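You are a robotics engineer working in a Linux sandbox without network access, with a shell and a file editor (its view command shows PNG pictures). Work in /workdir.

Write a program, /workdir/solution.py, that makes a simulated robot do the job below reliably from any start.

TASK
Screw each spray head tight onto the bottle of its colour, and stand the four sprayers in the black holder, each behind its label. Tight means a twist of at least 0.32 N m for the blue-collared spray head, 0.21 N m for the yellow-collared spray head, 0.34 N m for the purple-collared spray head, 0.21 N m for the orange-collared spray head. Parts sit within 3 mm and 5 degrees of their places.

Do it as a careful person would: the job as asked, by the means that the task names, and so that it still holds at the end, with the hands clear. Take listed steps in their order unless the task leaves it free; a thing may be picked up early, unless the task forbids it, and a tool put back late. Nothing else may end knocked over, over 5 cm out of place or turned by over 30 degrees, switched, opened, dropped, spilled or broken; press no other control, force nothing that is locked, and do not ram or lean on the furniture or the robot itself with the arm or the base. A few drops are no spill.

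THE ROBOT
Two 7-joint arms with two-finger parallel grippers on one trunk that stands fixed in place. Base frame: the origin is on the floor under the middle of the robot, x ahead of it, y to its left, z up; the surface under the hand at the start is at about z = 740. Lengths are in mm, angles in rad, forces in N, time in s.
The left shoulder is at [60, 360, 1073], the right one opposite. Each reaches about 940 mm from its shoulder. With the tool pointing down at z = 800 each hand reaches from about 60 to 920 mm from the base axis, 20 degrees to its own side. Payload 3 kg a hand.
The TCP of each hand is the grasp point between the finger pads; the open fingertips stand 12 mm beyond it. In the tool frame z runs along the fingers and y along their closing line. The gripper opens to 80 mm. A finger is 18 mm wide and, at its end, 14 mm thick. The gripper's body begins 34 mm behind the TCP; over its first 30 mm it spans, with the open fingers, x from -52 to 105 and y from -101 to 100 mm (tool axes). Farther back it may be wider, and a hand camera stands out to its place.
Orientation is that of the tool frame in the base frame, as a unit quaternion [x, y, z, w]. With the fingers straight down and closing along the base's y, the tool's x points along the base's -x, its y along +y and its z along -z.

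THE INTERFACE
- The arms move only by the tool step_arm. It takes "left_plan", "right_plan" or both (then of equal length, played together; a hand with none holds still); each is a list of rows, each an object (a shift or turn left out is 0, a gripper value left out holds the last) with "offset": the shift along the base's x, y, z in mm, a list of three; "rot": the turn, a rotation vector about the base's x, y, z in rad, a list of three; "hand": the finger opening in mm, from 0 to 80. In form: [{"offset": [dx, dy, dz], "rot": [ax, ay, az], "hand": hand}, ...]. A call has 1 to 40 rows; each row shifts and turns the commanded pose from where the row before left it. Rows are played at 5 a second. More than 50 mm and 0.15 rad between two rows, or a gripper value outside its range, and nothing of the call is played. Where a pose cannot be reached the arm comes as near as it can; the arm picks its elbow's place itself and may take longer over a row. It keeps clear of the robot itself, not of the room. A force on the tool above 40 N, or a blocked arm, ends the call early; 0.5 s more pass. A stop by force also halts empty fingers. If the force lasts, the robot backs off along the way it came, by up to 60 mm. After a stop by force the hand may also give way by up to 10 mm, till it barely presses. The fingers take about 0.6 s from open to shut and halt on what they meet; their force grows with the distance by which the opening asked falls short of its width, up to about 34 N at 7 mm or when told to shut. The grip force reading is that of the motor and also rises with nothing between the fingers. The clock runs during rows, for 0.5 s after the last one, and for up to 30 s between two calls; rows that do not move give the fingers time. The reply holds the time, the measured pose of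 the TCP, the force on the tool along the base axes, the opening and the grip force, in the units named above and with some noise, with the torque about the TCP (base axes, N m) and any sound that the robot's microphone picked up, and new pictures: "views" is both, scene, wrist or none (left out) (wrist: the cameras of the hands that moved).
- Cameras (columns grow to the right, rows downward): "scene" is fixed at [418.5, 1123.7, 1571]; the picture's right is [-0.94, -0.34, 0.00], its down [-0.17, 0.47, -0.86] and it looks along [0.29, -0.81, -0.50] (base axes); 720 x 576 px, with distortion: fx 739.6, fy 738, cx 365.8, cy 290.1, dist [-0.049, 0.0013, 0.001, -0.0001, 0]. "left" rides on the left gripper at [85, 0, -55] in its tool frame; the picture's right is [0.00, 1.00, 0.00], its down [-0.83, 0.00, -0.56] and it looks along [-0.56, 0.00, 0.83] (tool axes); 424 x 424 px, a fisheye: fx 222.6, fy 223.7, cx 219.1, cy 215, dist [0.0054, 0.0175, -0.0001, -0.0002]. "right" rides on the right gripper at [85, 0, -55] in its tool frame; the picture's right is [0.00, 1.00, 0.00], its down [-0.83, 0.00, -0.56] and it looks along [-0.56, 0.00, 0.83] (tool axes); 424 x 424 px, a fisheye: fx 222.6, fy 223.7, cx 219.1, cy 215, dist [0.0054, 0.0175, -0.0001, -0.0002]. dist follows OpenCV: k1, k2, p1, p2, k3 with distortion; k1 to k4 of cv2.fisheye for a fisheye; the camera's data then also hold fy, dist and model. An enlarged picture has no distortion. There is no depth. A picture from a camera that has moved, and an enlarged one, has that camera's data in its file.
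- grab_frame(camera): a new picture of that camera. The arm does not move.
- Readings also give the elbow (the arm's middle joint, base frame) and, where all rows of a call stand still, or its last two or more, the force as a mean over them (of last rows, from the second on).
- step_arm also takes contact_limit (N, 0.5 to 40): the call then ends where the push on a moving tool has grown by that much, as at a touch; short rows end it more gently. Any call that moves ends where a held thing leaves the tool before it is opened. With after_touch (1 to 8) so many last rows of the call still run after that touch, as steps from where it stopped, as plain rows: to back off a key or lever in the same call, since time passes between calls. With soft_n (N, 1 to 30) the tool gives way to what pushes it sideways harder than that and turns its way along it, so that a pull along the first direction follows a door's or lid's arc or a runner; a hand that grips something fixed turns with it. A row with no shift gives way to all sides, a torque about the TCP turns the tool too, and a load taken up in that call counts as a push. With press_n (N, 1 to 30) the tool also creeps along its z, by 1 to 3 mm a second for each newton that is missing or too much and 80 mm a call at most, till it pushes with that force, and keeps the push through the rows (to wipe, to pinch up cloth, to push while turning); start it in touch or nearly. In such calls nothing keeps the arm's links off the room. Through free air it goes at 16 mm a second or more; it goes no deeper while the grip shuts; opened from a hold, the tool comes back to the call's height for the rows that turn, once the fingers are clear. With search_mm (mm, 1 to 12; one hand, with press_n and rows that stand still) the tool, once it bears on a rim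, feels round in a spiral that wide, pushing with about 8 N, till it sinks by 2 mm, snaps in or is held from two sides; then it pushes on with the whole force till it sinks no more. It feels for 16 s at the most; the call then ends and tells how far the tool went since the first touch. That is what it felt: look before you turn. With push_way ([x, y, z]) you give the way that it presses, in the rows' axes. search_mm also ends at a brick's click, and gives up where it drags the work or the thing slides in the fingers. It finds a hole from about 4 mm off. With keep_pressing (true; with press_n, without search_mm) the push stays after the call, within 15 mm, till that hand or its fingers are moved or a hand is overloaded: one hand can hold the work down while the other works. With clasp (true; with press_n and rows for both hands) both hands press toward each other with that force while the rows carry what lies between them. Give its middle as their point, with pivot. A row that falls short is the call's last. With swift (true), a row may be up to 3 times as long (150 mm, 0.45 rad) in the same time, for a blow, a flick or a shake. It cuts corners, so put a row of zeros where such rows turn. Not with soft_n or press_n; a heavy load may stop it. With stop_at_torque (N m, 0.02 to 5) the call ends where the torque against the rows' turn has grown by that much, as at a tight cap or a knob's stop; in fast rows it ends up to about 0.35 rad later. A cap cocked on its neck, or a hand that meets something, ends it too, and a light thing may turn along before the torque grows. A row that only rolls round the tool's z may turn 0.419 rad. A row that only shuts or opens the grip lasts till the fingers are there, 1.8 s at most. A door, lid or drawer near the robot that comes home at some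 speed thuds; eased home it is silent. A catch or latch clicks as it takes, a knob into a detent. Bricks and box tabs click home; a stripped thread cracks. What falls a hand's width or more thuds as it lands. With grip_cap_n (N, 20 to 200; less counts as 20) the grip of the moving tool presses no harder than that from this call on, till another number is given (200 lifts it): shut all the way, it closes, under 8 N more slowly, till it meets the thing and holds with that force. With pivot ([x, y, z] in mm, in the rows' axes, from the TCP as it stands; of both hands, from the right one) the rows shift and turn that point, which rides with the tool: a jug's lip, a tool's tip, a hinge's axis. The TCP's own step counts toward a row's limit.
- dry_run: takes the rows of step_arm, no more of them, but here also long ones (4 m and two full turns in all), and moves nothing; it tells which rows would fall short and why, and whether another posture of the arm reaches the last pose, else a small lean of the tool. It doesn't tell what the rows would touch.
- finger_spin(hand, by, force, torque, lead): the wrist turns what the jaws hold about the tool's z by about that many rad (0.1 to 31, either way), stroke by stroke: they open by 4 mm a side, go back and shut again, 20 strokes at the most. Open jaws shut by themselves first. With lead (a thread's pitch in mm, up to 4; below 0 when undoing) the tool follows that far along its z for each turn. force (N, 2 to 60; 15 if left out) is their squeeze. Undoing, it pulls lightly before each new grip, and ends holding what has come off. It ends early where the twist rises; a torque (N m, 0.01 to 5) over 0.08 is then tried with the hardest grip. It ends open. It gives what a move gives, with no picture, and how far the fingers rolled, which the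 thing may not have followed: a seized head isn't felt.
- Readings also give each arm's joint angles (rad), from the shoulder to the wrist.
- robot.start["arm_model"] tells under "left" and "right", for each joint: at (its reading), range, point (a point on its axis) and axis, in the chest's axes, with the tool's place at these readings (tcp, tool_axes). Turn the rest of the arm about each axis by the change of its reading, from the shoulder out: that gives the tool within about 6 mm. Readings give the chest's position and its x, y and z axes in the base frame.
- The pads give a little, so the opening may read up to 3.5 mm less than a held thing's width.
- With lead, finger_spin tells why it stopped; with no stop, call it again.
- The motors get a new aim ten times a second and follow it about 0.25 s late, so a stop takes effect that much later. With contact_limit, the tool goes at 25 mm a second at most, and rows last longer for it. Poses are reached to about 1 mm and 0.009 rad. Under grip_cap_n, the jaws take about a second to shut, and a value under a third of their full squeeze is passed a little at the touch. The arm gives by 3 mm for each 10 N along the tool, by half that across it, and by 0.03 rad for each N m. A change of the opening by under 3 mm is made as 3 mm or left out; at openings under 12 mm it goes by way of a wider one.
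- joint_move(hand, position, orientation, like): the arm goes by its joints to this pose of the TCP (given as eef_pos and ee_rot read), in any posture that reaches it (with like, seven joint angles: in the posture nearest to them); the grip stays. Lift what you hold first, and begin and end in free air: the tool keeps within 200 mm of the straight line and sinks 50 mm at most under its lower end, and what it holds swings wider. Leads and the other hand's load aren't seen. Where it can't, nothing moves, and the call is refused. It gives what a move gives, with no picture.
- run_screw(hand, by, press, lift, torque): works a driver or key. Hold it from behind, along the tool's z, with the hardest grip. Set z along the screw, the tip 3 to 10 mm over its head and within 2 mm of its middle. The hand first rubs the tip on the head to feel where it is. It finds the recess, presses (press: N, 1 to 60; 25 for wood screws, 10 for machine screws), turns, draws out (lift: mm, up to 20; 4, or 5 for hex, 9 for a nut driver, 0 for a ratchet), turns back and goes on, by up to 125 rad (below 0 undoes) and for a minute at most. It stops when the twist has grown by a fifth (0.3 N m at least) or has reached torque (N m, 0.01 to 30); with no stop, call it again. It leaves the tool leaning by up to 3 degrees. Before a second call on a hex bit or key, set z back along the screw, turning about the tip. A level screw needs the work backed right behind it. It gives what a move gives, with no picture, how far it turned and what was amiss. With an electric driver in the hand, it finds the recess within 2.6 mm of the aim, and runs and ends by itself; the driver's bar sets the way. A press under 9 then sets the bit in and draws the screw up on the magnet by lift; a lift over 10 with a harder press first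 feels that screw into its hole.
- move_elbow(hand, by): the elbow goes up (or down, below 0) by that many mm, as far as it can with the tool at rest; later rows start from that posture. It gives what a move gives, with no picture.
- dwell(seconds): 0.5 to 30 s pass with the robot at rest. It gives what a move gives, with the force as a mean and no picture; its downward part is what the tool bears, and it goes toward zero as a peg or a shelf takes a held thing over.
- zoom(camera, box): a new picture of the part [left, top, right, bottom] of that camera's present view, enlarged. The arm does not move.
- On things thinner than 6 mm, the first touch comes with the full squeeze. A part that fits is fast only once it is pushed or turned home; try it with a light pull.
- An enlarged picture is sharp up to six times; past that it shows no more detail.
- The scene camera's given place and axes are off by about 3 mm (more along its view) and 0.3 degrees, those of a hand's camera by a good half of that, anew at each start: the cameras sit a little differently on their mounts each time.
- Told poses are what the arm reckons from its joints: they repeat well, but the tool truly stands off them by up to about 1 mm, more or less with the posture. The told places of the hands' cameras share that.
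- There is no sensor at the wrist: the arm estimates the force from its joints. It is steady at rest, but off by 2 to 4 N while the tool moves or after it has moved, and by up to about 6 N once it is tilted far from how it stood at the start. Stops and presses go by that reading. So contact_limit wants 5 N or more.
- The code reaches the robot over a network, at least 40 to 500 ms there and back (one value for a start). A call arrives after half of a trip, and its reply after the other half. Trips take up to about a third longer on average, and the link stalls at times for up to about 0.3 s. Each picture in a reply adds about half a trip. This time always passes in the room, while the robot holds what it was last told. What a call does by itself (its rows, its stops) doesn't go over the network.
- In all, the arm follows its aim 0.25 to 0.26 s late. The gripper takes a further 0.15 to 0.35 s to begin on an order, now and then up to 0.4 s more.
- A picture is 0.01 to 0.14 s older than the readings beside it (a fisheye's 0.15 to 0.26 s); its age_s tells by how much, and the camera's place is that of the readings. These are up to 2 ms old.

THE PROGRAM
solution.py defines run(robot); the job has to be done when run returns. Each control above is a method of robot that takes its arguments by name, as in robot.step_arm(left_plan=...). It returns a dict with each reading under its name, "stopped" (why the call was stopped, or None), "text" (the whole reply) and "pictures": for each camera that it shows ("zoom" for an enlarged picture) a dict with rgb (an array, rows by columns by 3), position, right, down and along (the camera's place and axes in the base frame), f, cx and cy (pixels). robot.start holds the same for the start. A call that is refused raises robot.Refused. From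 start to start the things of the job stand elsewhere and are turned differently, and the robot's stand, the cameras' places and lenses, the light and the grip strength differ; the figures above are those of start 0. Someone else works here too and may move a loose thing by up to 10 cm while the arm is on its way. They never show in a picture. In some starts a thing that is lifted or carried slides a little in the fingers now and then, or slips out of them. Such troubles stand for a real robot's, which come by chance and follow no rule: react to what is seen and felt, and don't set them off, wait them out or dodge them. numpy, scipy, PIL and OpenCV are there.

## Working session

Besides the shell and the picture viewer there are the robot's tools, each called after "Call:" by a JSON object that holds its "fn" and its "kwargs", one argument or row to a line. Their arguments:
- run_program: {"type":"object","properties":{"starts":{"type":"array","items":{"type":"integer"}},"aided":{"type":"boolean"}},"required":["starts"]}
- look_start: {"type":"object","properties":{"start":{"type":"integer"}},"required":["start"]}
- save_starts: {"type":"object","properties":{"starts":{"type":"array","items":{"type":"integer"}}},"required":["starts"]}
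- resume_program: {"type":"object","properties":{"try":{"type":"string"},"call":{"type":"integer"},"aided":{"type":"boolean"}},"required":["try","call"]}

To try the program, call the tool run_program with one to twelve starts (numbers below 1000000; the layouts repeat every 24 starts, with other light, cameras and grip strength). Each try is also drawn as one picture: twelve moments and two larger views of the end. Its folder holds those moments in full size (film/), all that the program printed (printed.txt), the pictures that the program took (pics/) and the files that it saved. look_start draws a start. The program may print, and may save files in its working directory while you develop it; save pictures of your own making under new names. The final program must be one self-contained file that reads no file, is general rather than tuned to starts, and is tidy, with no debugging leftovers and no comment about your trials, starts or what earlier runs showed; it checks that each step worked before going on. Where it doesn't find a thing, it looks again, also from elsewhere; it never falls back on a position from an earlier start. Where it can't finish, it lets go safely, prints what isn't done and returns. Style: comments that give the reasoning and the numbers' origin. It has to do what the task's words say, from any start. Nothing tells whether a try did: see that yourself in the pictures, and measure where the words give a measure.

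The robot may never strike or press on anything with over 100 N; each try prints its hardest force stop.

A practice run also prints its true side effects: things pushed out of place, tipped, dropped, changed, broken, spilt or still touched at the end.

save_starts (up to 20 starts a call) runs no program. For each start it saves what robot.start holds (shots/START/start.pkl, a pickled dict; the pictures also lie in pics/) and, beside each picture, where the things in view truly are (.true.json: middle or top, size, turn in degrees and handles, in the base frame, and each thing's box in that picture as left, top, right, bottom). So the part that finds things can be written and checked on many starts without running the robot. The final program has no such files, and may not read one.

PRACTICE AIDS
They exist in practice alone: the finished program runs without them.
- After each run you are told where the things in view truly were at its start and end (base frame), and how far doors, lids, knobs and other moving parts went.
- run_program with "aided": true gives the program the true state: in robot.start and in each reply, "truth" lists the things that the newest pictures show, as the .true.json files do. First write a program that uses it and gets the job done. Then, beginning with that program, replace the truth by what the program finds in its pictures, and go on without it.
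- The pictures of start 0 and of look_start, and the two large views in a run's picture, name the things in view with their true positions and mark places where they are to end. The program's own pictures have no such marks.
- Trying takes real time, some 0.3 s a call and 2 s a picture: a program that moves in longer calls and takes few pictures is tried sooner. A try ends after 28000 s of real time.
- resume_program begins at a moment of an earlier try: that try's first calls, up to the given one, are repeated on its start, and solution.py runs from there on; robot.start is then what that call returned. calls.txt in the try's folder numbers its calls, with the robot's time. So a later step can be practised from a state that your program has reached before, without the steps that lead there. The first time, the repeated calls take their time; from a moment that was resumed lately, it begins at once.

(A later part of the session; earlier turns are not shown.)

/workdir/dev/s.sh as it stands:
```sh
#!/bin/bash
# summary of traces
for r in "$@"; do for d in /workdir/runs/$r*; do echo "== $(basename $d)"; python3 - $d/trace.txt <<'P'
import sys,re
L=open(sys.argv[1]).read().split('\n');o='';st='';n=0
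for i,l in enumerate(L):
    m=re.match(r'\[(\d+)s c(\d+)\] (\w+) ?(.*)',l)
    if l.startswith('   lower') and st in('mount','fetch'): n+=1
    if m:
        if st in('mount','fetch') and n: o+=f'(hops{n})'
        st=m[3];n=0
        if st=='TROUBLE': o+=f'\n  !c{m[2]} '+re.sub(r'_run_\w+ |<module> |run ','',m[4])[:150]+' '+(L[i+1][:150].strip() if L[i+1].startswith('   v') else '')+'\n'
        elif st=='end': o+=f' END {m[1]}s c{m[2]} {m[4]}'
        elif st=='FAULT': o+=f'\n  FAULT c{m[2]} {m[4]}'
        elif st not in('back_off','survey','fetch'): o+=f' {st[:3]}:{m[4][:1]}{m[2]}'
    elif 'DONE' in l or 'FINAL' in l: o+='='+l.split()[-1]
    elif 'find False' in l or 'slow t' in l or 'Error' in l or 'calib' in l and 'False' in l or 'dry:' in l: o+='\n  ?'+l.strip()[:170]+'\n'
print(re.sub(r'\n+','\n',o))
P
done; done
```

Call:
{"fn": "run_program", "kwargs": {
  "starts": [72,76,85,86,88,90,91,92,78,87,94,79],
  "aided": true
}}

```text
start 72: the program ran to its end; ended at 1517 s after 843 calls; force stops 1, the hardest at 54 N; side effects: none; picture: runs/031_start72/film.png
truly, at the start (base frame, mm): blue bottle middle [719.0, 344.0, 809.0], turned -91.0 degrees; yellow bottle middle [639.0, 199.0, 811.0], turned -109.0 degrees; purple bottle middle [864.0, 354.0, 809.0], turned -83.0 degrees; orange bottle middle [545.0, 344.0, 811.0], turned -61.0 degrees; blue-collared spray head middle [813.0, -235.0, 839.0], turned -90.0 degrees; yellow-collared spray head middle [603.0, -235.0, 839.0], turned -90.0 degrees; purple-collared spray head middle [673.0, -235.0, 839.0], turned -90.0 degrees; orange-collared spray head middle [743.0, -235.0, 839.0], turned -90.0 degrees; yellow trigger middle [603.0, -207.0, 885.0], turned to -0.0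 degrees (shut 0.0, open 20.0); purple trigger middle [673.0, -207.0, 885.0], turned to -0.0 degrees (shut 0.0, open 20.0); orange trigger middle [743.0, -207.0, 885.0], turned to -0.0 degrees (shut 0.0, open 20.0); blue trigger middle [813.0, -207.0, 885.0], turned to -0.0 degrees (shut 0.0, open 20.0)
truly, at the end (base frame, mm): blue bottle middle [768.0, 213.0, 814.0], turned -116.0 degrees; yellow bottle middle [768.0, 113.0, 815.0], turned -9.0 degrees; purple bottle middle [768.0, 13.0, 813.0], turned -96.0 degrees; orange bottle middle [769.0, -88.0, 815.0], turned -91.0 degrees; blue-collared spray head middle [784.0, 218.0, 843.0], turned -165.0 degrees; yellow-collared spray head middle [785.0, 113.0, 846.0], turned -179.0 degrees; purple-collared spray head middle [785.0, 14.0, 843.0], turned -179.0 degrees; orange-collared spray head middle [786.0, -88.0, 846.0], turned 179.0 degrees; blue trigger middle [812.0, 225.0, 889.0], turned to -0.0 degrees (shut 0.0, open 20.0); orange trigger middle [814.0, -88.0, 892.0], turned to -0.0 degrees (shut 0.0, open 20.0); yellow trigger middle [813.0, 113.0, 892.0], turned to -0.0 degrees (shut 0.0, open 20.0); purple trigger middle [814.0, 14.0, 889.0], turned to -0.0 degrees (shut 0.0, open 20.0)
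truly, parts that move: yellow trigger turns from 0 (shut) to 20 (open) degrees: -0 at the start, -0 to -0 on the way, -0 at the end; purple trigger turns from 0 (shut) to 20 (open) degrees: -0 at the start, -0 to -0 on the way, -0 at the end; orange trigger turns from 0 (shut) to 20 (open) degrees: -0 at the start, -0 to -0 on the way, -0 at the end; blue trigger turns from 0 (shut) to 20 (open) degrees: -0 at the start, -0 to -0 on the way, -0 at the end
Looking again: the yellow head slipped out of the right hand
Looking again: stopped in row 8 (right hand): the force on the tool passed its limit at 54 N (the readings are from after the stop); the commanded pose is now the measured one
Looking again: the blue sprayer slipped out of the left hand
Looking again: [ 749. -207. 1045.] is out of the right hand's reach

start 76: the program ran to its end; ended at 1388 s after 697 calls; force stops 0; side effects: none; picture: runs/031_start76/film.png
truly, at the start (base frame, mm): blue bottle middle [679.0, 291.0, 809.0], turned -97.0 degrees; yellow bottle middle [544.0, 162.0, 811.0], turned -122.0 degrees; purple bottle middle [866.0, 231.0, 809.0], turned -156.0 degrees; orange bottle middle [557.0, 297.0, 811.0], turned -87.0 degrees; blue-collared spray head middle [813.0, -285.0, 839.0], turned -90.0 degrees; yellow-collared spray head middle [603.0, -285.0, 839.0], turned -90.0 degrees; purple-collared spray head middle [673.0, -285.0, 839.0], turned -90.0 degrees; orange-collared spray head middle [743.0, -285.0, 839.0], turned -90.0 degrees; yellow trigger middle [603.0, -257.0, 885.0], turned to -0.0 degrees (shut 0.0, open 20.0); purple trigger middle [673.0, -257.0, 885.0], turned to -0.0 degrees (shut 0.0, open 20.0); orange trigger middle [743.0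, -257.0, 885.0], turned to -0.0 degrees (shut 0.0, open 20.0); blue trigger middle [813.0, -257.0, 885.0], turned to -0.0 degrees (shut 0.0, open 20.0)
truly, at the end (base frame, mm): blue bottle middle [768.0, 163.0, 813.0], turned -130.0 degrees; yellow bottle middle [767.0, 65.0, 815.0], turned -126.0 degrees; purple bottle middle [819.0, 10.0, 800.0], turned 128.0 degrees; orange bottle middle [768.0, -138.0, 815.0], turned -127.0 degrees; blue-collared spray head middle [785.0, 163.0, 843.0], turned 180.0 degrees; yellow-collared spray head middle [784.0, 65.0, 846.0], turned 180.0 degrees; purple-collared spray head middle [850.0, 11.0, 788.0], turned 126.0 degrees; orange-collared spray head middle [785.0, -138.0, 846.0], turned 180.0 degrees; orange trigger middle [814.0, -138.0, 892.0], turned to -0.0 degrees (shut 0.0, open 20.0); blue trigger middle [813.0, 163.0, 889.0], turned to -0.0 degrees (shut 0.0, open 20.0); yellow trigger middle [813.0, 65.0, 892.0], turned to -0.0 degrees (shut 0.0, open 20.0)
truly, parts that move: yellow trigger turns from 0 (shut) to 20 (open) degrees: -0 at the start, -0 to -0 on the way, -0 at the end; purple trigger turns from 0 (shut) to 20 (open) degrees: -0 at the start, -0 to -0 on the way, -0 at the end; orange trigger turns from 0 (shut) to 20 (open) degrees: -0 at the start, -0 to -0 on the way, -0 at the end; blue trigger turns from 0 (shut) to 20 (open) degrees: -0 at the start, -0 to -0 on the way, -0 at the end
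Looking again: the orange bottle is not where it was
Looking again: the orange head slipped out of the right hand
Looking again: the purple sprayer slipped out of the left hand
Looking again: the purple sprayer cannot be brought to a place for work
Looking again: the purple sprayer cannot be brought to a place for work
Looking again: the purple sprayer cannot be brought to a place for work
Looking again: the purple sprayer cannot be brought to a place for work

start 85: the program ran to its end; ended at 1943 s after 962 calls; force stops 0; side effects: none; picture: runs/031_start85/film.png
truly, at the start (base frame, mm): blue bottle middle [715.0, 295.0, 809.0], turned -81.0 degrees; yellow bottle middle [605.0, 177.0, 811.0], turned -102.0 degrees; purple bottle middle [861.0, 273.0, 809.0], turned -117.0 degrees; orange bottle middle [545.0, 289.0, 811.0], turned -93.0 degrees; blue-collared spray head middle [813.0, -285.0, 839.0], turned -90.0 degrees; yellow-collared spray head middle [603.0, -285.0, 839.0], turned -90.0 degrees; purple-collared spray head middle [673.0, -285.0, 839.0], turned -90.0 degrees; orange-collared spray head middle [743.0, -285.0, 839.0], turned -90.0 degrees; yellow trigger middle [603.0, -257.0, 885.0], turned to -0.0 degrees (shut 0.0, open 20.0); purple trigger middle [673.0, -257.0, 885.0], turned to -0.0 degrees (shut 0.0, open 20.0); orange trigger middle [743.0, -257.0, 885.0], turned to -0.0 degrees (shut 0.0, open 20.0); blue trigger middle [813.0, -257.0, 885.0], turned to -0.0 degrees (shut 0.0, open 20.0)
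truly, at the end (base frame, mm): blue bottle middle [768.0, 163.0, 813.0], turned 103.0 degrees; yellow bottle middle [769.0, 62.0, 815.0], turned -114.0 degrees; purple bottle middle [902.0, -97.0, 775.0], turned -109.0 degrees; orange bottle middle [767.0, -140.0, 815.0], turned -120.0 degrees; blue-collared spray head middle [785.0, 163.0, 843.0], turned -179.0 degrees; yellow-collared spray head middle [786.0, 62.0, 846.0], turned -180.0 degrees; purple-collared spray head middle [933.0, -84.0, 768.0], turned -98.0 degrees; orange-collared spray head middle [784.0, -141.0, 846.0], turned 177.0 degrees; yellow trigger middle [814.0, 62.0, 892.0], turned to -0.0 degrees (shut 0.0, open 20.0); blue trigger middle [814.0, 164.0, 889.0], turned to -0.0 degrees (shut 0.0, open 20.0); orange trigger middle [812.0, -142.0, 892.0], turned to -0.0 degrees (shut 0.0, open 20.0)
truly, parts that move: yellow trigger turns from 0 (shut) to 20 (open) degrees: -0 at the start, -0 to -0 on the way, -0 at the end; purple trigger turns from 0 (shut) to 20 (open) degrees: -0 at the start, -0 to -0 on the way, -0 at the end; orange trigger turns from 0 (shut) to 20 (open) degrees: -0 at the start, -0 to -0 on the way, -0 at the end; blue trigger turns from 0 (shut) to 20 (open) degrees: -0 at the start, -0 to -0 on the way, -0 at the end
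Looking again: the blue head slipped out of the right hand
Looking again: the purple sprayer slipped out of the left hand
Looking again: none of the remaining things is found and within reach
Looking again: none of the remaining things is found and within reach
Looking again: none of the remaining things is found and within reach
Looking again: none of the remaining things is found and within reach
Looking again: none of the remaining things is found and within reach
CRASH

start 86: the program ran to its end; ended at 1531 s after 766 calls; force stops 0; side effects: none; picture: runs/031_start86/film.png
truly, at the start (base frame, mm): blue bottle middle [696.0, 286.0, 809.0], turned -88.0 degrees; yellow bottle middle [580.0, 156.0, 811.0], turned 77.0 degrees; purple bottle middle [869.0, 248.0, 809.0], turned -58.0 degrees; orange bottle middle [587.0, 296.0, 811.0], turned -71.0 degrees; blue-collared spray head middle [813.0, -285.0, 839.0], turned -90.0 degrees; yellow-collared spray head middle [603.0, -285.0, 839.0], turned -90.0 degrees; purple-collared spray head middle [673.0, -285.0, 839.0], turned -90.0 degrees; orange-collared spray head middle [743.0, -285.0, 839.0], turned -90.0 degrees; yellow trigger middle [603.0, -257.0, 885.0], turned to -0.0 degrees (shut 0.0, open 20.0); purple trigger middle [673.0, -257.0, 885.0], turned to -0.0 degrees (shut 0.0, open 20.0); orange trigger middle [743.0, -257.0, 885.0], turned to -0.0 degrees (shut 0.0, open 20.0); blue trigger middle [813.0, -257.0, 885.0], turned to -0.0 degrees (shut 0.0, open 20.0); lane divider middle [648.0, -575.0, 775.0], turned -90.0 degrees
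truly, at the end (base frame, mm): blue bottle middle [769.0, 163.0, 813.0], turned -128.0 degrees; yellow bottle middle [768.0, 63.0, 815.0], turned -17.0 degrees; purple bottle middle [768.0, -37.0, 813.0], turned -103.0 degrees; orange bottle middle [768.0, -138.0, 815.0], turned -116.0 degrees; blue-collared spray head middle [786.0, 163.0, 843.0], turned 179.0 degrees; yellow-collared spray head middle [785.0, 63.0, 846.0], turned -179.0 degrees; purple-collared spray head middle [785.0, -37.0, 843.0], turned -180.0 degrees; orange-collared spray head middle [785.0, -138.0, 846.0], turned 179.0 degrees; orange trigger middle [813.0, -138.0, 892.0], turned to -0.0 degrees (shut 0.0, open 20.0); blue trigger middle [814.0, 163.0, 889.0], turned to -0.0 degrees (shut 0.0, open 20.0); yellow trigger middle [814.0, 64.0, 892.0], turned to -0.0 degrees (shut 0.0, open 20.0); purple trigger middle [814.0, -36.0, 889.0], turned to -0.0 degrees (shut 0.0, open 20.0)
truly, parts that move: yellow trigger turns from 0 (shut) to 20 (open) degrees: -0 at the start, -0 to -0 on the way, -0 at the end; purple trigger turns from 0 (shut) to 20 (open) degrees: -0 at the start, -0 to -0 on the way, -0 at the end; orange trigger turns from 0 (shut) to 20 (open) degrees: -0 at the start, -0 to -0 on the way, -0 at the end; blue trigger turns from 0 (shut) to 20 (open) degrees: -0 at the start, -0 to -0 on the way, -0 at the end
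Looking again: the yellow head slipped out of the right hand
Looking again: the purple head slipped out of the right hand

start 88: the program ran to its end; ended at 1404 s after 720 calls; force stops 0; side effects: washed yellow head is still touched; picture: runs/031_start88/film.png
truly, at the start (base frame, mm): blue bottle middle [715.0, 297.0, 809.0], turned -96.0 degrees; yellow bottle middle [581.0, 135.0, 811.0], turned -92.0 degrees; purple bottle middle [888.0, 287.0, 809.0], turned -64.0 degrees; orange bottle middle [545.0, 283.0, 811.0], turned 91.0 degrees; blue-collared spray head middle [813.0, -285.0, 839.0], turned -90.0 degrees; yellow-collared spray head middle [603.0, -285.0, 839.0], turned -90.0 degrees; purple-collared spray head middle [673.0, -285.0, 839.0], turned -90.0 degrees; orange-collared spray head middle [743.0, -285.0, 839.0], turned -90.0 degrees; yellow trigger middle [603.0, -257.0, 885.0], turned to -0.0 degrees (shut 0.0, open 20.0); purple trigger middle [673.0, -257.0, 885.0], turned to -0.0 degrees (shut 0.0, open 20.0); orange trigger middle [743.0, -257.0, 885.0], turned to -0.0 degrees (shut 0.0, open 20.0); blue trigger middle [813.0, -257.0, 885.0], turned to -0.0 degrees (shut 0.0, open 20.0)
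truly, at the end (base frame, mm): blue bottle middle [768.0, 163.0, 813.0], turned -114.0 degrees; yellow bottle middle [590.0, -77.0, 811.0], turned -122.0 degrees; purple bottle middle [768.0, -37.0, 813.0], turned -102.0 degrees; orange bottle middle [768.0, -137.0, 815.0], turned 165.0 degrees; blue-collared spray head middle [785.0, 163.0, 843.0], turned -180.0 degrees; yellow-collared spray head middle [604.0, -76.0, 853.0], turned 178.0 degrees; purple-collared spray head middle [785.0, -37.0, 843.0], turned -180.0 degrees; orange-collared spray head middle [785.0, -137.0, 846.0], turned -180.0 degrees; yellow trigger middle [632.0, -77.0, 900.0], turned to -0.0 degrees (shut 0.0, open 20.0); purple trigger middle [813.0, -37.0, 889.0], turned to -0.0 degrees (shut 0.0, open 20.0); orange trigger middle [813.0, -137.0, 892.0], turned to -0.0 degrees (shut 0.0, open 20.0); blue trigger middle [813.0, 163.0, 889.0], turned to -0.0 degrees (shut 0.0, open 20.0)
truly, parts that move: yellow trigger turns from 0 (shut) to 20 (open) degrees: -0 at the start, -0 to -0 on the way, -0 at the end; purple trigger turns from 0 (shut) to 20 (open) degrees: -0 at the start, -0 to -0 on the way, -0 at the end; orange trigger turns from 0 (shut) to 20 (open) degrees: -0 at the start, -0 to -0 on the way, -0 at the end; blue trigger turns from 0 (shut) to 20 (open) degrees: -0 at the start, -0 to -0 on the way, -0 at the end
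Looking again: the yellow head slipped out of the right hand
Looking again: the right hand missed the yellow bottle
Looking again: the right hand missed the yellow bottle
Looking again: the orange head slipped out of the right hand
Looking again: the orange head slipped out of the right hand
Looking again: the right hand missed the yellow bottle
Looking again: the right hand missed the yellow bottle

start 90: the program ran to its end; ended at 1494 s after 757 calls; force stops 0; side effects: washed yellow head is still touched; picture: runs/031_start90/film.png
truly, at the start (base frame, mm): blue bottle middle [714.0, 296.0, 809.0], turned -87.0 degrees; yellow bottle middle [595.0, 174.0, 811.0], turned 26.0 degrees; purple bottle middle [890.0, 297.0, 809.0], turned -91.0 degrees; orange bottle middle [541.0, 310.0, 811.0], turned -91.0 degrees; blue-collared spray head middle [813.0, -285.0, 839.0], turned -90.0 degrees; yellow-collared spray head middle [603.0, -285.0, 839.0], turned -90.0 degrees; purple-collared spray head middle [673.0, -285.0, 839.0], turned -90.0 degrees; orange-collared spray head middle [743.0, -285.0, 839.0], turned -90.0 degrees; yellow trigger middle [603.0, -257.0, 885.0], turned to -0.0 degrees (shut 0.0, open 20.0); purple trigger middle [673.0, -257.0, 885.0], turned to -0.0 degrees (shut 0.0, open 20.0); orange trigger middle [743.0, -257.0, 885.0], turned to -0.0 degrees (shut 0.0, open 20.0); blue trigger middle [813.0, -257.0, 885.0], turned to -0.0 degrees (shut 0.0, open 20.0)
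truly, at the end (base frame, mm): blue bottle middle [768.0, 163.0, 813.0], turned 178.0 degrees; yellow bottle middle [589.0, -81.0, 811.0], turned 13.0 degrees; purple bottle middle [768.0, -37.0, 813.0], turned -128.0 degrees; orange bottle middle [768.0, -137.0, 815.0], turned -112.0 degrees; blue-collared spray head middle [785.0, 163.0, 843.0], turned -180.0 degrees; yellow-collared spray head middle [600.0, -79.0, 846.0], turned -177.0 degrees; purple-collared spray head middle [785.0, -37.0, 843.0], turned 180.0 degrees; orange-collared spray head middle [786.0, -137.0, 846.0], turned -180.0 degrees; yellow trigger middle [644.0, -81.0, 878.0], turned to -0.0 degrees (shut 0.0, open 20.0); purple trigger middle [813.0, -37.0, 889.0], turned to -0.0 degrees (shut 0.0, open 20.0); orange trigger middle [814.0, -137.0, 892.0], turned to -0.0 degrees (shut 0.0, open 20.0); blue trigger middle [813.0, 163.0, 889.0], turned to -0.0 degrees (shut 0.0, open 20.0)
truly, parts that move: yellow trigger turns from 0 (shut) to 20 (open) degrees: -0 at the start, -0 to -0 on the way, -0 at the end; purple trigger turns from 0 (shut) to 20 (open) degrees: -0 at the start, -0 to -0 on the way, -0 at the end; orange trigger turns from 0 (shut) to 20 (open) degrees: -0 at the start, -0 to -0 on the way, -0 at the end; blue trigger turns from 0 (shut) to 20 (open) degrees: -0 at the start, -0 to -0 on the way, -0 at the end
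Looking again: the yellow head slipped out of the right hand
Looking again: the right hand missed the yellow bottle
Looking again: the right hand missed the yellow bottle
Looking again: the orange head slipped out of the right hand
Looking again: the orange head slipped out of the right hand
Looking again: the blue head slipped out of the right hand
Looking again: the right hand missed the yellow bottle

start 91: the program ran to its end; ended at 1187 s after 688 calls; force stops 0; side effects: washed orange head is still touched; picture: runs/031_start91/film.png
truly, at the start (base frame, mm): blue bottle middle [697.0, 295.0, 809.0], turned -90.0 degrees; yellow bottle middle [548.0, 61.0, 811.0], turned 150.0 degrees; purple bottle middle [869.0, 219.0, 809.0], turned -67.0 degrees; orange bottle middle [540.0, 190.0, 811.0], turned -108.0 degrees; blue-collared spray head middle [813.0, -285.0, 839.0], turned -90.0 degrees; yellow-collared spray head middle [603.0, -285.0, 839.0], turned -90.0 degrees; purple-collared spray head middle [673.0, -285.0, 839.0], turned -90.0 degrees; orange-collared spray head middle [743.0, -285.0, 839.0], turned -90.0 degrees; yellow trigger middle [603.0, -257.0, 885.0], turned to -0.0 degrees (shut 0.0, open 20.0); purple trigger middle [673.0, -257.0, 885.0], turned to -0.0 degrees (shut 0.0, open 20.0); orange trigger middle [743.0, -257.0, 885.0], turned to -0.0 degrees (shut 0.0, open 20.0); blue trigger middle [813.0, -257.0, 885.0], turned to -0.0 degrees (shut 0.0, open 20.0)
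truly, at the end (base frame, mm): blue bottle middle [768.0, 162.0, 813.0], turned -117.0 degrees; yellow bottle middle [768.0, 62.0, 815.0], turned 124.0 degrees; purple bottle middle [768.0, -37.0, 813.0], turned -102.0 degrees; orange bottle middle [598.0, -55.0, 811.0], turned -109.0 degrees; blue-collared spray head middle [785.0, 162.0, 843.0], turned -179.0 degrees; yellow-collared spray head middle [785.0, 63.0, 846.0], turned -179.0 degrees; purple-collared spray head middle [785.0, -37.0, 843.0], turned -180.0 degrees; orange-collared spray head middle [600.0, -66.0, 847.0], turned 104.0 degrees; orange trigger middle [610.0, -110.0, 878.0], turned to -0.0 degrees (shut 0.0, open 20.0); purple trigger middle [813.0, -37.0, 889.0], turned to -0.0 degrees (shut 0.0, open 20.0); yellow trigger middle [813.0, 63.0, 892.0], turned to -0.0 degrees (shut 0.0, open 20.0); blue trigger middle [814.0, 162.0, 889.0], turned to -0.0 degrees (shut 0.0, open 20.0)
truly, parts that move: yellow trigger turns from 0 (shut) to 20 (open) degrees: -0 at the start, -0 to -0 on the way, -0 at the end; purple trigger turns from 0 (shut) to 20 (open) degrees: -0 at the start, -0 to -0 on the way, -0 at the end; orange trigger turns from 0 (shut) to 20 (open) degrees: -0 at the start, -0 to -0 on the way, -0 at the end; blue trigger turns from 0 (shut) to 20 (open) degrees: -0 at the start, -0 to -0 on the way, -0 at the end
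Looking again: the yellow sprayer slipped out of the left hand
Looking again: the orange head slipped out of the right hand
Looking again: the right hand missed the orange bottle
Looking again: the right hand missed the orange bottle
Looking again: the right hand missed the orange bottle
Looking again: the right hand missed the orange bottle
Looking again: the right hand missed the orange bottle

start 92: the program ran to its end; ended at 1197 s after 630 calls; force stops 0; side effects: washed blue head is still touched; picture: runs/031_start92/film.png
truly, at the start (base frame, mm): blue bottle middle [690.0, 309.0, 809.0], turned -96.0 degrees; yellow bottle middle [595.0, 179.0, 811.0], turned -124.0 degrees; purple bottle middle [901.0, 308.0, 809.0], turned -77.0 degrees; orange bottle middle [573.0, 324.0, 811.0], turned 14.0 degrees; blue-collared spray head middle [813.0, -285.0, 839.0], turned -90.0 degrees; yellow-collared spray head middle [603.0, -285.0, 839.0], turned -90.0 degrees; purple-collared spray head middle [673.0, -285.0, 839.0], turned -90.0 degrees; orange-collared spray head middle [743.0, -285.0, 839.0], turned -90.0 degrees; yellow trigger middle [603.0, -257.0, 885.0], turned to -0.0 degrees (shut 0.0, open 20.0); purple trigger middle [673.0, -257.0, 885.0], turned to -0.0 degrees (shut 0.0, open 20.0); orange trigger middle [743.0, -257.0, 885.0], turned to -0.0 degrees (shut 0.0, open 20.0); blue trigger middle [813.0, -257.0, 885.0], turned to -0.0 degrees (shut 0.0, open 20.0)
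truly, at the end (base frame, mm): blue bottle middle [591.0, -81.0, 810.0], turned -124.0 degrees; yellow bottle middle [768.0, 62.0, 815.0], turned -138.0 degrees; purple bottle middle [768.0, -38.0, 813.0], turned -113.0 degrees; orange bottle middle [767.0, -138.0, 815.0], turned -12.0 degrees; blue-collared spray head middle [599.0, -76.0, 844.0], turned -164.0 degrees; yellow-collared spray head middle [785.0, 62.0, 846.0], turned -179.0 degrees; purple-collared spray head middle [785.0, -37.0, 843.0], turned -179.0 degrees; orange-collared spray head middle [784.0, -138.0, 846.0], turned 179.0 degrees; blue trigger middle [641.0, -70.0, 878.0], turned to -0.0 degrees (shut 0.0, open 20.0); purple trigger middle [814.0, -37.0, 889.0], turned to -0.0 degrees (shut 0.0, open 20.0); orange trigger middle [812.0, -139.0, 892.0], turned to -0.0 degrees (shut 0.0, open 20.0); yellow trigger middle [814.0, 63.0, 892.0], turned to -0.0 degrees (shut 0.0, open 20.0)
truly, parts that move: yellow trigger turns from 0 (shut) to 20 (open) degrees: -0 at the start, -0 to -0 on the way, -0 at the end; purple trigger turns from 0 (shut) to 20 (open) degrees: -0 at the start, -0 to -0 on the way, -0 at the end; orange trigger turns from 0 (shut) to 20 (open) degrees: -0 at the start, -0 to -0 on the way, -0 at the end; blue trigger turns from 0 (shut) to 20 (open) degrees: -0 at the start, -0 to -0 on the way, -0 at the end
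Looking again: the blue head slipped out of the right hand
Looking again: the right hand missed the blue bottle
Looking again: the right hand missed the blue bottle
Looking again: the right hand missed the blue bottle
Looking again: the right hand missed the blue bottle
Looking again: the right hand missed the blue bottle
Looking again: the right hand missed the blue bottle

start 78: the program ran to its end; ended at 1178 s after 719 calls; force stops 0; side effects: none; picture: runs/031_start78/film.png
truly, at the start (base frame, mm): blue bottle middle [617.0, 81.0, 809.0], turned -81.0 degrees; yellow bottle middle [482.0, -30.0, 811.0], turned -97.0 degrees; purple bottle middle [834.0, 55.0, 809.0], turned -53.0 degrees; orange bottle middle [475.0, 104.0, 811.0], turned -23.0 degrees; blue-collared spray head middle [713.0, -485.0, 839.0], turned -90.0 degrees; yellow-collared spray head middle [503.0, -485.0, 839.0], turned -90.0 degrees; purple-collared spray head middle [573.0, -485.0, 839.0], turned -90.0 degrees; orange-collared spray head middle [643.0, -485.0, 839.0], turned -90.0 degrees; yellow trigger middle [503.0, -457.0, 885.0], turned to -0.0 degrees (shut 0.0, open 20.0); purple trigger middle [573.0, -457.0, 885.0], turned to -0.0 degrees (shut 0.0, open 20.0); orange trigger middle [643.0, -457.0, 885.0], turned to -0.0 degrees (shut 0.0, open 20.0); blue trigger middle [713.0, -457.0, 885.0], turned to -0.0 degrees (shut 0.0, open 20.0)
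truly, at the end (base frame, mm): blue bottle middle [667.0, -37.0, 813.0], turned 78.0 degrees; yellow bottle middle [766.0, -148.0, 808.0], turned 101.0 degrees; purple bottle middle [668.0, -236.0, 813.0], turned 80.0 degrees; orange bottle middle [667.0, -338.0, 815.0], turned 121.0 degrees; blue-collared spray head middle [684.0, -37.0, 843.0], turned -179.0 degrees; yellow-collared spray head middle [796.0, -143.0, 790.0], turned -18.0 degrees; purple-collared spray head middle [685.0, -237.0, 843.0], turned 180.0 degrees; orange-collared spray head middle [684.0, -338.0, 846.0], turned 180.0 degrees; orange trigger middle [712.0, -338.0, 892.0], turned to -0.0 degrees (shut 0.0, open 20.0); blue trigger middle [712.0, -36.0, 889.0], turned to -0.0 degrees (shut 0.0, open 20.0); purple trigger middle [713.0, -237.0, 889.0], turned to -0.0 degrees (shut 0.0, open 20.0)
truly, parts that move: yellow trigger turns from 0 (shut) to 20 (open) degrees: -0 at the start, -0 to -0 on the way, -0 at the end; purple trigger turns from 0 (shut) to 20 (open) degrees: -0 at the start, -0 to -0 on the way, -0 at the end; orange trigger turns from 0 (shut) to 20 (open) degrees: -0 at the start, -0 to -0 on the way, -0 at the end; blue trigger turns from 0 (shut) to 20 (open) degrees: -0 at the start, -0 to -0 on the way, -0 at the end
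Looking again: the yellow sprayer slipped out of the left hand
Looking again: the yellow sprayer cannot be brought to a place for work
Looking again: the yellow sprayer cannot be brought to a place for work
Looking again: the yellow sprayer cannot be brought to a place for work
Looking again: the yellow sprayer cannot be brought to a place for work
Looking again: the yellow sprayer cannot be brought to a place for work
Looking again: the yellow sprayer cannot be brought to a place for work

start 87: the program ran to its end; ended at 1073 s after 577 calls; force stops 0; side effects: none; picture: runs/031_start87/film.png
truly, at the start (base frame, mm): blue bottle middle [701.0, 296.0, 809.0], turned -90.0 degrees; yellow bottle middle [633.0, 68.0, 811.0], turned -87.0 degrees; purple bottle middle [932.0, 145.0, 809.0], turned -16.0 degrees; orange bottle middle [573.0, 300.0, 811.0], turned -117.0 degrees; blue-collared spray head middle [813.0, -285.0, 839.0], turned -90.0 degrees; yellow-collared spray head middle [603.0, -285.0, 839.0], turned -90.0 degrees; purple-collared spray head middle [673.0, -285.0, 839.0], turned -90.0 degrees; orange-collared spray head middle [743.0, -285.0, 839.0], turned -90.0 degrees; yellow trigger middle [603.0, -257.0, 885.0], turned to -0.0 degrees (shut 0.0, open 20.0); purple trigger middle [673.0, -257.0, 885.0], turned to -0.0 degrees (shut 0.0, open 20.0); orange trigger middle [743.0, -257.0, 885.0], turned to -0.0 degrees (shut 0.0, open 20.0); blue trigger middle [813.0, -257.0, 885.0], turned to -0.0 degrees (shut 0.0, open 20.0)
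truly, at the end (base frame, mm): blue bottle middle [768.0, 163.0, 814.0], turned -124.0 degrees; yellow bottle middle [768.0, 63.0, 815.0], turned -92.0 degrees; purple bottle middle [792.0, 281.0, 779.0], turned 41.0 degrees; orange bottle middle [768.0, -138.0, 815.0], turned -155.0 degrees; blue-collared spray head middle [785.0, 165.0, 843.0], turned -174.0 degrees; yellow-collared spray head middle [785.0, 63.0, 846.0], turned -180.0 degrees; purple-collared spray head middle [673.0, -285.0, 839.0], turned -90.0 degrees; orange-collared spray head middle [785.0, -138.0, 846.0], turned 179.0 degrees; purple trigger middle [673.0, -257.0, 885.0], turned to -0.0 degrees (shut 0.0, open 20.0); orange trigger middle [814.0, -139.0, 892.0], turned to -0.0 degrees (shut 0.0, open 20.0); blue trigger middle [813.0, 168.0, 889.0], turned to -0.0 degrees (shut 0.0, open 20.0); yellow trigger middle [813.0, 63.0, 892.0], turned to -0.0 degrees (shut 0.0, open 20.0)
truly, parts that move: yellow trigger turns from 0 (shut) to 20 (open) degrees: -0 at the start, -0 to -0 on the way, -0 at the end; purple trigger turns from 0 (shut) to 20 (open) degrees: -0 at the start, -0 to -0 on the way, -0 at the end; orange trigger turns from 0 (shut) to 20 (open) degrees: -0 at the start, -0 to -0 on the way, -0 at the end; blue trigger turns from 0 (shut) to 20 (open) degrees: -0 at the start, -0 to -0 on the way, -0 at the end
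Looking again: the purple bottle slipped out of the left hand
Looking again: the blue sprayer slipped out of the left hand
Looking again: none of the remaining things is found and within reach
Looking again: none of the remaining things is found and within reach
Looking again: none of the remaining things is found and within reach
Looking again: none of the remaining things is found and within reach
Looking again: none of the remaining things is found and within reach
CRASH

start 94: the program ran to its end; ended at 1559 s after 777 calls; force stops 0; side effects: none; picture: runs/031_start94/film.png
truly, at the start (base frame, mm): blue bottle middle [711.0, 388.0, 809.0], turned -86.0 degrees; yellow bottle middle [558.0, 224.0, 811.0], turned -101.0 degrees; purple bottle middle [908.0, 261.0, 809.0], turned -136.0 degrees; orange bottle middle [596.0, 343.0, 811.0], turned -78.0 degrees; blue-collared spray head middle [813.0, -185.0, 839.0], turned -90.0 degrees; yellow-collared spray head middle [603.0, -185.0, 839.0], turned -90.0 degrees; purple-collared spray head middle [673.0, -185.0, 839.0], turned -90.0 degrees; orange-collared spray head middle [743.0, -185.0, 839.0], turned -90.0 degrees; purple trigger middle [673.0, -157.0, 885.0], turned to -0.0 degrees (shut 0.0, open 20.0); yellow trigger middle [603.0, -157.0, 885.0], turned to -0.0 degrees (shut 0.0, open 20.0); orange trigger middle [743.0, -157.0, 885.0], turned to -0.0 degrees (shut 0.0, open 20.0); blue trigger middle [813.0, -157.0, 885.0], turned to -0.0 degrees (shut 0.0, open 20.0)
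truly, at the end (base frame, mm): blue bottle middle [768.0, 263.0, 814.0], turned -107.0 degrees; yellow bottle middle [768.0, 163.0, 815.0], turned -109.0 degrees; purple bottle middle [767.0, 64.0, 813.0], turned -154.0 degrees; orange bottle middle [768.0, -38.0, 815.0], turned 177.0 degrees; blue-collared spray head middle [786.0, 263.0, 843.0], turned 179.0 degrees; yellow-collared spray head middle [785.0, 163.0, 846.0], turned -179.0 degrees; purple-collared spray head middle [784.0, 64.0, 843.0], turned -180.0 degrees; orange-collared spray head middle [783.0, -45.0, 846.0], turned 154.0 degrees; orange trigger middle [809.0, -58.0, 892.0], turned to -0.0 degrees (shut 0.0, open 20.0); blue trigger middle [814.0, 263.0, 889.0], turned to -0.0 degrees (shut 0.0, open 20.0); yellow trigger middle [813.0, 163.0, 892.0], turned to -0.0 degrees (shut 0.0, open 20.0); purple trigger middle [812.0, 64.0, 889.0], turned to -0.0 degrees (shut 0.0, open 20.0)
truly, parts that move: purple trigger turns from 0 (shut) to 20 (open) degrees: -0 at the start, -0 to -0 on the way, -0 at the end; yellow trigger turns from 0 (shut) to 20 (open) degrees: -0 at the start, -0 to -0 on the way, -0 at the end; orange trigger turns from 0 (shut) to 20 (open) degrees: -0 at the start, -0 to -0 on the way, -0 at the end; blue trigger turns from 0 (shut) to 20 (open) degrees: -0 at the start, -0 to -0 on the way, -0 at the end
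Looking again: the orange head slipped out of the right hand
Looking again: the orange sprayer slipped out of the left hand
Looking again: the purple bottle slipped out of the left hand

start 79: the program ran to its end; ended at 1137 s after 683 calls; force stops 0; side effects: none; picture: runs/031_start79/film.png
truly, at the start (base frame, mm): blue bottle middle [714.0, 259.0, 809.0], turned -88.0 degrees; yellow bottle middle [535.0, -8.0, 811.0], turned -104.0 degrees; purple bottle middle [929.0, 132.0, 809.0], turned -170.0 degrees; orange bottle middle [595.0, 159.0, 811.0], turned -125.0 degrees; blue-collared spray head middle [813.0, -335.0, 839.0], turned -90.0 degrees; yellow-collared spray head middle [603.0, -335.0, 839.0], turned -90.0 degrees; purple-collared spray head middle [673.0, -335.0, 839.0], turned -90.0 degrees; orange-collared spray head middle [743.0, -335.0, 839.0], turned -90.0 degrees; yellow trigger middle [603.0, -307.0, 885.0], turned to -0.0 degrees (shut 0.0, open 20.0); purple trigger middle [673.0, -307.0, 885.0], turned to -0.0 degrees (shut 0.0, open 20.0); orange trigger middle [743.0, -307.0, 885.0], turned to -0.0 degrees (shut 0.0, open 20.0); blue trigger middle [813.0, -307.0, 885.0], turned to -0.0 degrees (shut 0.0, open 20.0)
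truly, at the end (base frame, mm): blue bottle middle [768.0, 113.0, 813.0], turned -121.0 degrees; yellow bottle middle [768.0, 12.0, 815.0], turned -122.0 degrees; purple bottle middle [768.0, -89.0, 813.0], turned 122.0 degrees; orange bottle middle [768.0, -188.0, 815.0], turned -164.0 degrees; blue-collared spray head middle [785.0, 113.0, 843.0], turned -179.0 degrees; yellow-collared spray head middle [785.0, 12.0, 846.0], turned -179.0 degrees; purple-collared spray head middle [785.0, -89.0, 843.0], turned 180.0 degrees; orange-collared spray head middle [785.0, -188.0, 846.0], turned 180.0 degrees; orange trigger middle [813.0, -189.0, 892.0], turned to -0.0 degrees (shut 0.0, open 20.0); blue trigger middle [814.0, 114.0, 889.0], turned to -0.0 degrees (shut 0.0, open 20.0); yellow trigger middle [814.0, 13.0, 892.0], turned to -0.0 degrees (shut 0.0, open 20.0); purple trigger middle [813.0, -89.0, 889.0], turned to -0.0 degrees (shut 0.0, open 20.0)
truly, parts that move: yellow trigger turns from 0 (shut) to 20 (open) degrees: -0 at the start, -0 to -0 on the way, -0 at the end; purple trigger turns from 0 (shut) to 20 (open) degrees: -0 at the start, -0 to -0 on the way, -0 at the end; orange trigger turns from 0 (shut) to 20 (open) degrees: -0 at the start, -0 to -0 on the way, -0 at the end; blue trigger turns from 0 (shut) to 20 (open) degrees: -0 at the start, -0 to -0 on the way, -0 at the end
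Looking again: the purple bottle slipped out of the left hand
Looking again: the blue bottle slipped out of the left hand
```

```bash
cd /workdir; dev/s.sh 031 | cut -c1-215 | awk '!/missed the|none of the rem|cannot be brought/' ; tail -12 runs/031_start85/trace.txt | cut -c1-200; tail -8 runs/031_start87/trace.txt | cut -c1-200
```

```text
== 031_start72
 tra:y32 mou:y51
  FAULT c63 Ay (601.1,-251.9,267.9) a87 l0.1
  !c64 the yellow head slipped out of the right hand < fetch lift_out move follow _fplay play 
 mou:y85
  !c98 stopped in row 8 (right hand): the force on the tool passed its limit at 54 N (the readings are from after the stop); the commanded pose is now the me 
 tra:y115 mou:y133(hops1) scr:y161 she:y229=0.21 tra:o269 mou:o288(hops1) scr:o315 she:o382=0.98 tra:b422 mou:b442(hops1) scr:b467 she:b540
  FAULT c558 Eb (653.9,211.9,45.1) a-1 l0.4
  !c559 the blue sprayer slipped out of the left hand < shelve travel follow _fplay play 
 she:b569=0.53 tra:p606 mou:p626
  !c636 [ 749. -207. 1045.] is out of the right hand's reach < make mount fetch lift_out move 
 mou:p655 tra:p655 scr:p712 she:p780=0.59=1.03=0.17=1.33=1.17 END 1512s c843 real 1744s cpu 102s
== 031_start76
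 tra:y32 mou:y51(hops1) scr:y77 she:y126=0.96 tra:o165
  !c186 the orange bottle is not where it was < transfer set_down measure v26 c186 l orange bottle (593.7,-78.5,0.2) a-150 l0.2 q0.03 eb[-55.6,-78.4,0.5] y-131 t0
 tra:o198 mou:o216
  FAULT c227 Ao (742.4,-303.3,267.0) a90 l0.5
  !c228 the orange head slipped out of the right hand < fetch lift_out move follow _fplay play 
 mou:o241(hops1) scr:o269 she:o334=0.64 tra:p373 mou:p394(hops1) scr:p419 she:p494
  FAULT c511 Gp (747.7,-37.8,45.2) a-0 l0.1
  !c512 the purple sprayer slipped out of the left hand < shelve travel follow _fplay play 
 she:p522
 she:p525
 tra:b528 mou:b546(hops2) scr:b578 she:b651=0.78 she:p691
 she:p694
 she:p697
 END 1378s c697 real 1627s cpu 89s
== 031_start78
 tra:y38 mou:y58(hops1) scr:y88 she:y149
  FAULT c168 Gy (647.1,-141.7,45.1) a-0 l0.7
  !c169 the yellow sprayer slipped out of the left hand < shelve travel follow _fplay play 
  ?v22 c196 find False yellow sprayer None q0.14
  ?v23 c221 find False yellow sprayer None q0.19
 she:y231
 she:y238
 tra:b241 mou:b261(hops2) scr:b296 she:b358=0.80 tra:o396 mou:o415(hops3) scr:o457 she:o517
  FAULT c532 Fo (610.2,-339.9,45.5) a-1 l0.3=0.57 tra:p555 mou:p575(hops2) scr:p608 she:p669=1.52 she:y707
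 she:y710
 she:y713
 she:y716
 she:y719
 END 1166s c719 real 1548s cpu 160s
== 031_start79
 tra:y32 mou:y50(hops1) scr:y76 she:y124=0.50 tra:o160 mou:o179(hops1) scr:o205 she:o278=0.58 tra:p313
  FAULT c326 Hp (890.6,131.5,46.9) a-55 l0.3
  !c327 the purple bottle slipped out of the left hand < transfer set_down travel follow _fplay play 
 tra:p337 mou:p357(hops1) scr:p383 she:p452=0.79 tra:b506
  !c520 the blue bottle slipped out of the left hand < transfer set_down travel follow _fplay play 
 mou:b533(hops1) scr:b559 she:b632
  FAULT c650 Fb (711.9,110.6,45.3) a-0 l0.5=0.54=0.89=0.48=0.75=0.72 END 1133s c683 real 1389s cpu 73s
== 031_start85
 tra:y32 mou:y53(hops1) scr:y81 she:y132=1.19 tra:o170 mou:o188(hops1) scr:o213 she:o284=0.59 tra:b327 mou:b347
  FAULT c357 Ab (812.8,-301.7,268.2) a91 l0.1
  !c358 the blue head slipped out of the right hand < fetch lift_out move follow _fplay play 
 mou:b371(hops3) scr:b410 she:b470=0.71 tra:p510 mou:p530(hops1) scr:p555 she:p621
  FAULT c640 Fp (711.6,-38.7,46.1) a0 l0.4
  !c641 the purple sprayer slipped out of the left hand < shelve travel follow _fplay play 
  ?v75 c664 find False purple sprayer None q0.16
  ?v76 c683 find False purple sprayer None q0.05
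  ?v77 c706 find False purple sprayer None q0.29
  ?v78 c731 find False purple sprayer None q0.31
  ?v79 c753 find False purple sprayer None q0.06
  ?v80 c772 find False purple sprayer None q0.04
  ?v81 c794 find False purple sprayer None q0.12
  ?v82 c816 find False purple sprayer None q0.11
  ?v83 c841 find False purple sprayer None q0.10
  ?v84 c864 find False purple sprayer None q0.06
  ?v85 c883 find False purple sprayer None q0.10
  ?v86 c905 find False purple sprayer None q0.06
  ?v87 c924 find False purple sprayer None q0.15
  ?v88 c943 find False purple sprayer None q0.12
  ?v89 c962 find False purple sprayer None q0.03
  ?TypeError: <lambda>() got an unexpected keyword argument 'for_good'
 END 1914s c962 real 2489s cpu 573s
== 031_start86
 tra:y32 mou:y51
  FAULT c66 By (589.7,-180.3,334.2) a38 l0.2
  !c67 the yellow head slipped out of the right hand < mount travel follow _fplay play 
 tra:y85 mou:y103 tra:y103 scr:y159 she:y216=0.77 tra:o257 mou:o275(hops1) scr:o300 she:o368=0.40 tra:b410 mou:b429(hops2) scr:b461 she:b532=1.16 tra:p572 mou:p593
  FAULT c604 Ap (672.6,-302.7,267.0) a90 l0.1
  !c605 the purple head slipped out of the right hand < fetch lift_out move follow _fplay play 
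 mou:p618(hops2) scr:p650 she:p719=0.53=1.62=0.68=1.06=0.49 END 1522s c766 real 1763s cpu 94s
== 031_start87
 tra:y32 mou:y52(hops1) scr:y78 she:y129=0.26 tra:o177 mou:o197(hops3) scr:o234 she:o307=0.30 tra:p354
  FAULT c367 Hp (896.7,151.6,47.5) a-14 l0.4
  !c368 the purple bottle slipped out of the left hand < transfer set_down travel follow _fplay play 
 tra:b383 mou:b402(hops3) scr:b437 she:b509
  FAULT c526 Gb (749.3,161.6,45.7) a-1 l0.4
  !c527 the blue sprayer slipped out of the left hand < shelve travel follow _fplay play 
 she:b536=0.33
  ?TypeError: <lambda>() got an unexpected keyword argument 'for_good'
 END 1050s c577 real 1314s cpu 84s
== 031_start88
 tra:y32 mou:y50
  FAULT c69 Cy (583.4,-75.9,234.2) a-0 l0.3
  !c70 the yellow head slipped out of the right hand < make mount move follow _fplay play 
 tra:y83
 tra:y106
 tra:o130 mou:o148
  !c159 the orange head slipped out of the right hand < fetch lift_out move follow _fplay play 
 mou:o172
  FAULT c189 Bo (698.8,-187.4,412.6) a75 l25.6
  !c190 the orange head slipped out of the right hand < mount travel follow _fplay play 
 mou:o202 tra:o202 scr:o254 she:o323=0.91 tra:b360 mou:b378(hops1) scr:b403 she:b457=1.00 tra:p508 mou:p526(hops1) scr:p552 she:p625=0.83 tra:y668
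 tra:y689
 tra:y710
 END 1404s c720 real 1557s cpu 99s
== 031_start90
 tra:y32 mou:y52
  FAULT c72 Dy (588.2,-78.3,171.1) a0 l0.2
  !c73 the yellow head slipped out of the right hand < make mount move follow _fplay play 
 tra:y89
 tra:y109
 tra:o129 mou:o146
  !c158 the orange head slipped out of the right hand < fetch lift_out move follow _fplay play 
 mou:o171
  !c182 the orange head slipped out of the right hand < fetch lift_out move follow _fplay play 
 mou:o195(hops3) scr:o237 she:o285=1.14 tra:b316 mou:b334
  FAULT c349 Bb (746.3,-195.9,331.3) a64 l0.1
  !c350 the blue head slipped out of the right hand < mount travel follow _fplay play 
 tra:o362 mou:b381 tra:b381 scr:b433 she:b496=0.76 she:o543=0.65 tra:p578 mou:p596(hops1) scr:p621 she:p694=0.38 tra:y728
 tra:y747
 END 1494s c757 real 1756s cpu 180s
== 031_start91
 tra:y32 mou:y52(hops1) scr:y79 she:y131
  FAULT c148 Ey (653.8,60.7,45.7) a-1 l0.3
  !c149 the yellow sprayer slipped out of the left hand < shelve travel follow _fplay play 
 she:y157=0.35 tra:o208 mou:o228
  FAULT c249 Co (587.0,-78.5,233.9) a-0 l0.5
  !c250 the orange head slipped out of the right hand < make mount move follow _fplay play 
 tra:o263
 tra:o285
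 tra:p306 mou:p326(hops1) scr:p356 she:p414=0.55 tra:b461 mou:b479(hops2) scr:b511 she:b563=0.96 tra:o602
 tra:o623
 tra:o645
 tra:o678
 END 1187s c688 real 1391s cpu 83s
== 031_start92
 tra:y32 mou:y51(hops2) scr:y84 she:y137
  FAULT c153 Fy (709.2,60.9,45.0) a-0 l0.2=0.48 tra:b177 mou:b197
  FAULT c216 Db (590.9,-80.1,172.6) a-0 l0.2
  !c217 the blue head slipped out of the right hand < make mount move follow _fplay play 
 tra:b230
 tra:b259
 tra:o278 mou:o296(hops1) scr:o323 she:o375=0.55 tra:p405 mou:p423(hops1) scr:p451 she:p502=0.74 tra:b536
 tra:b557
 tra:b578
 tra:b600
 tra:b620
 END 1197s c630 real 1341s cpu 75s
== 031_start94
 tra:y32 mou:y51(hops1) scr:y77 she:y130=0.45 tra:o180 mou:o200
  !c215 the orange head slipped out of the right hand < mount travel follow _fplay play 
 tra:o233 mou:o251(hops1) scr:o282 she:o339
  FAULT c355 Go (749.5,-37.0,45.9) a0 l0.2
  !c356 the orange sprayer slipped out of the left hand < shelve travel follow _fplay play 
 she:o364=0.87 tra:p398
  FAULT c412 Kp (908.2,261.1,47.3) a80 l0.0
  !c413 the purple bottle slipped out of the left hand < transfer set_down travel follow _fplay play 
 tra:p422 mou:p442(hops1) scr:p469 she:p543=1.57 tra:b593 mou:b614(hops3) scr:b654 she:b725=0.78=0.99=0.41=1.43=0.07 END 1550s c777 real 1784s cpu 84s
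  File "solution.py", line 2140, in run
    try: _main(_S['job']) if '_main' in globals() else _S['job'].run()
                                                       ~~~~~~~~~~~~~^^
  File "solution.py", line 2044, in run
    self.back_off(for_good=True)
    ~~~~~~~~~~~~~^^^^^^^^^^^^^^^
  File "solution.py", line 2092, in f
    if before: before(self, *a, **k)
               ~~~~~~^^^^^^^^^^^^^^^
TypeError: <lambda>() got an unexpected keyword argument 'for_good'

[1914s c962] end real 2489s cpu 573s
    self.back_off(for_good=True)
    ~~~~~~~~~~~~~^^^^^^^^^^^^^^^
  File "solution.py", line 2092, in f
    if before: before(self, *a, **k)
               ~~~~~~^^^^^^^^^^^^^^^
TypeError: <lambda>() got an unexpected keyword argument 'for_good'

[1050s c577] end real 1314s cpu 84s
```

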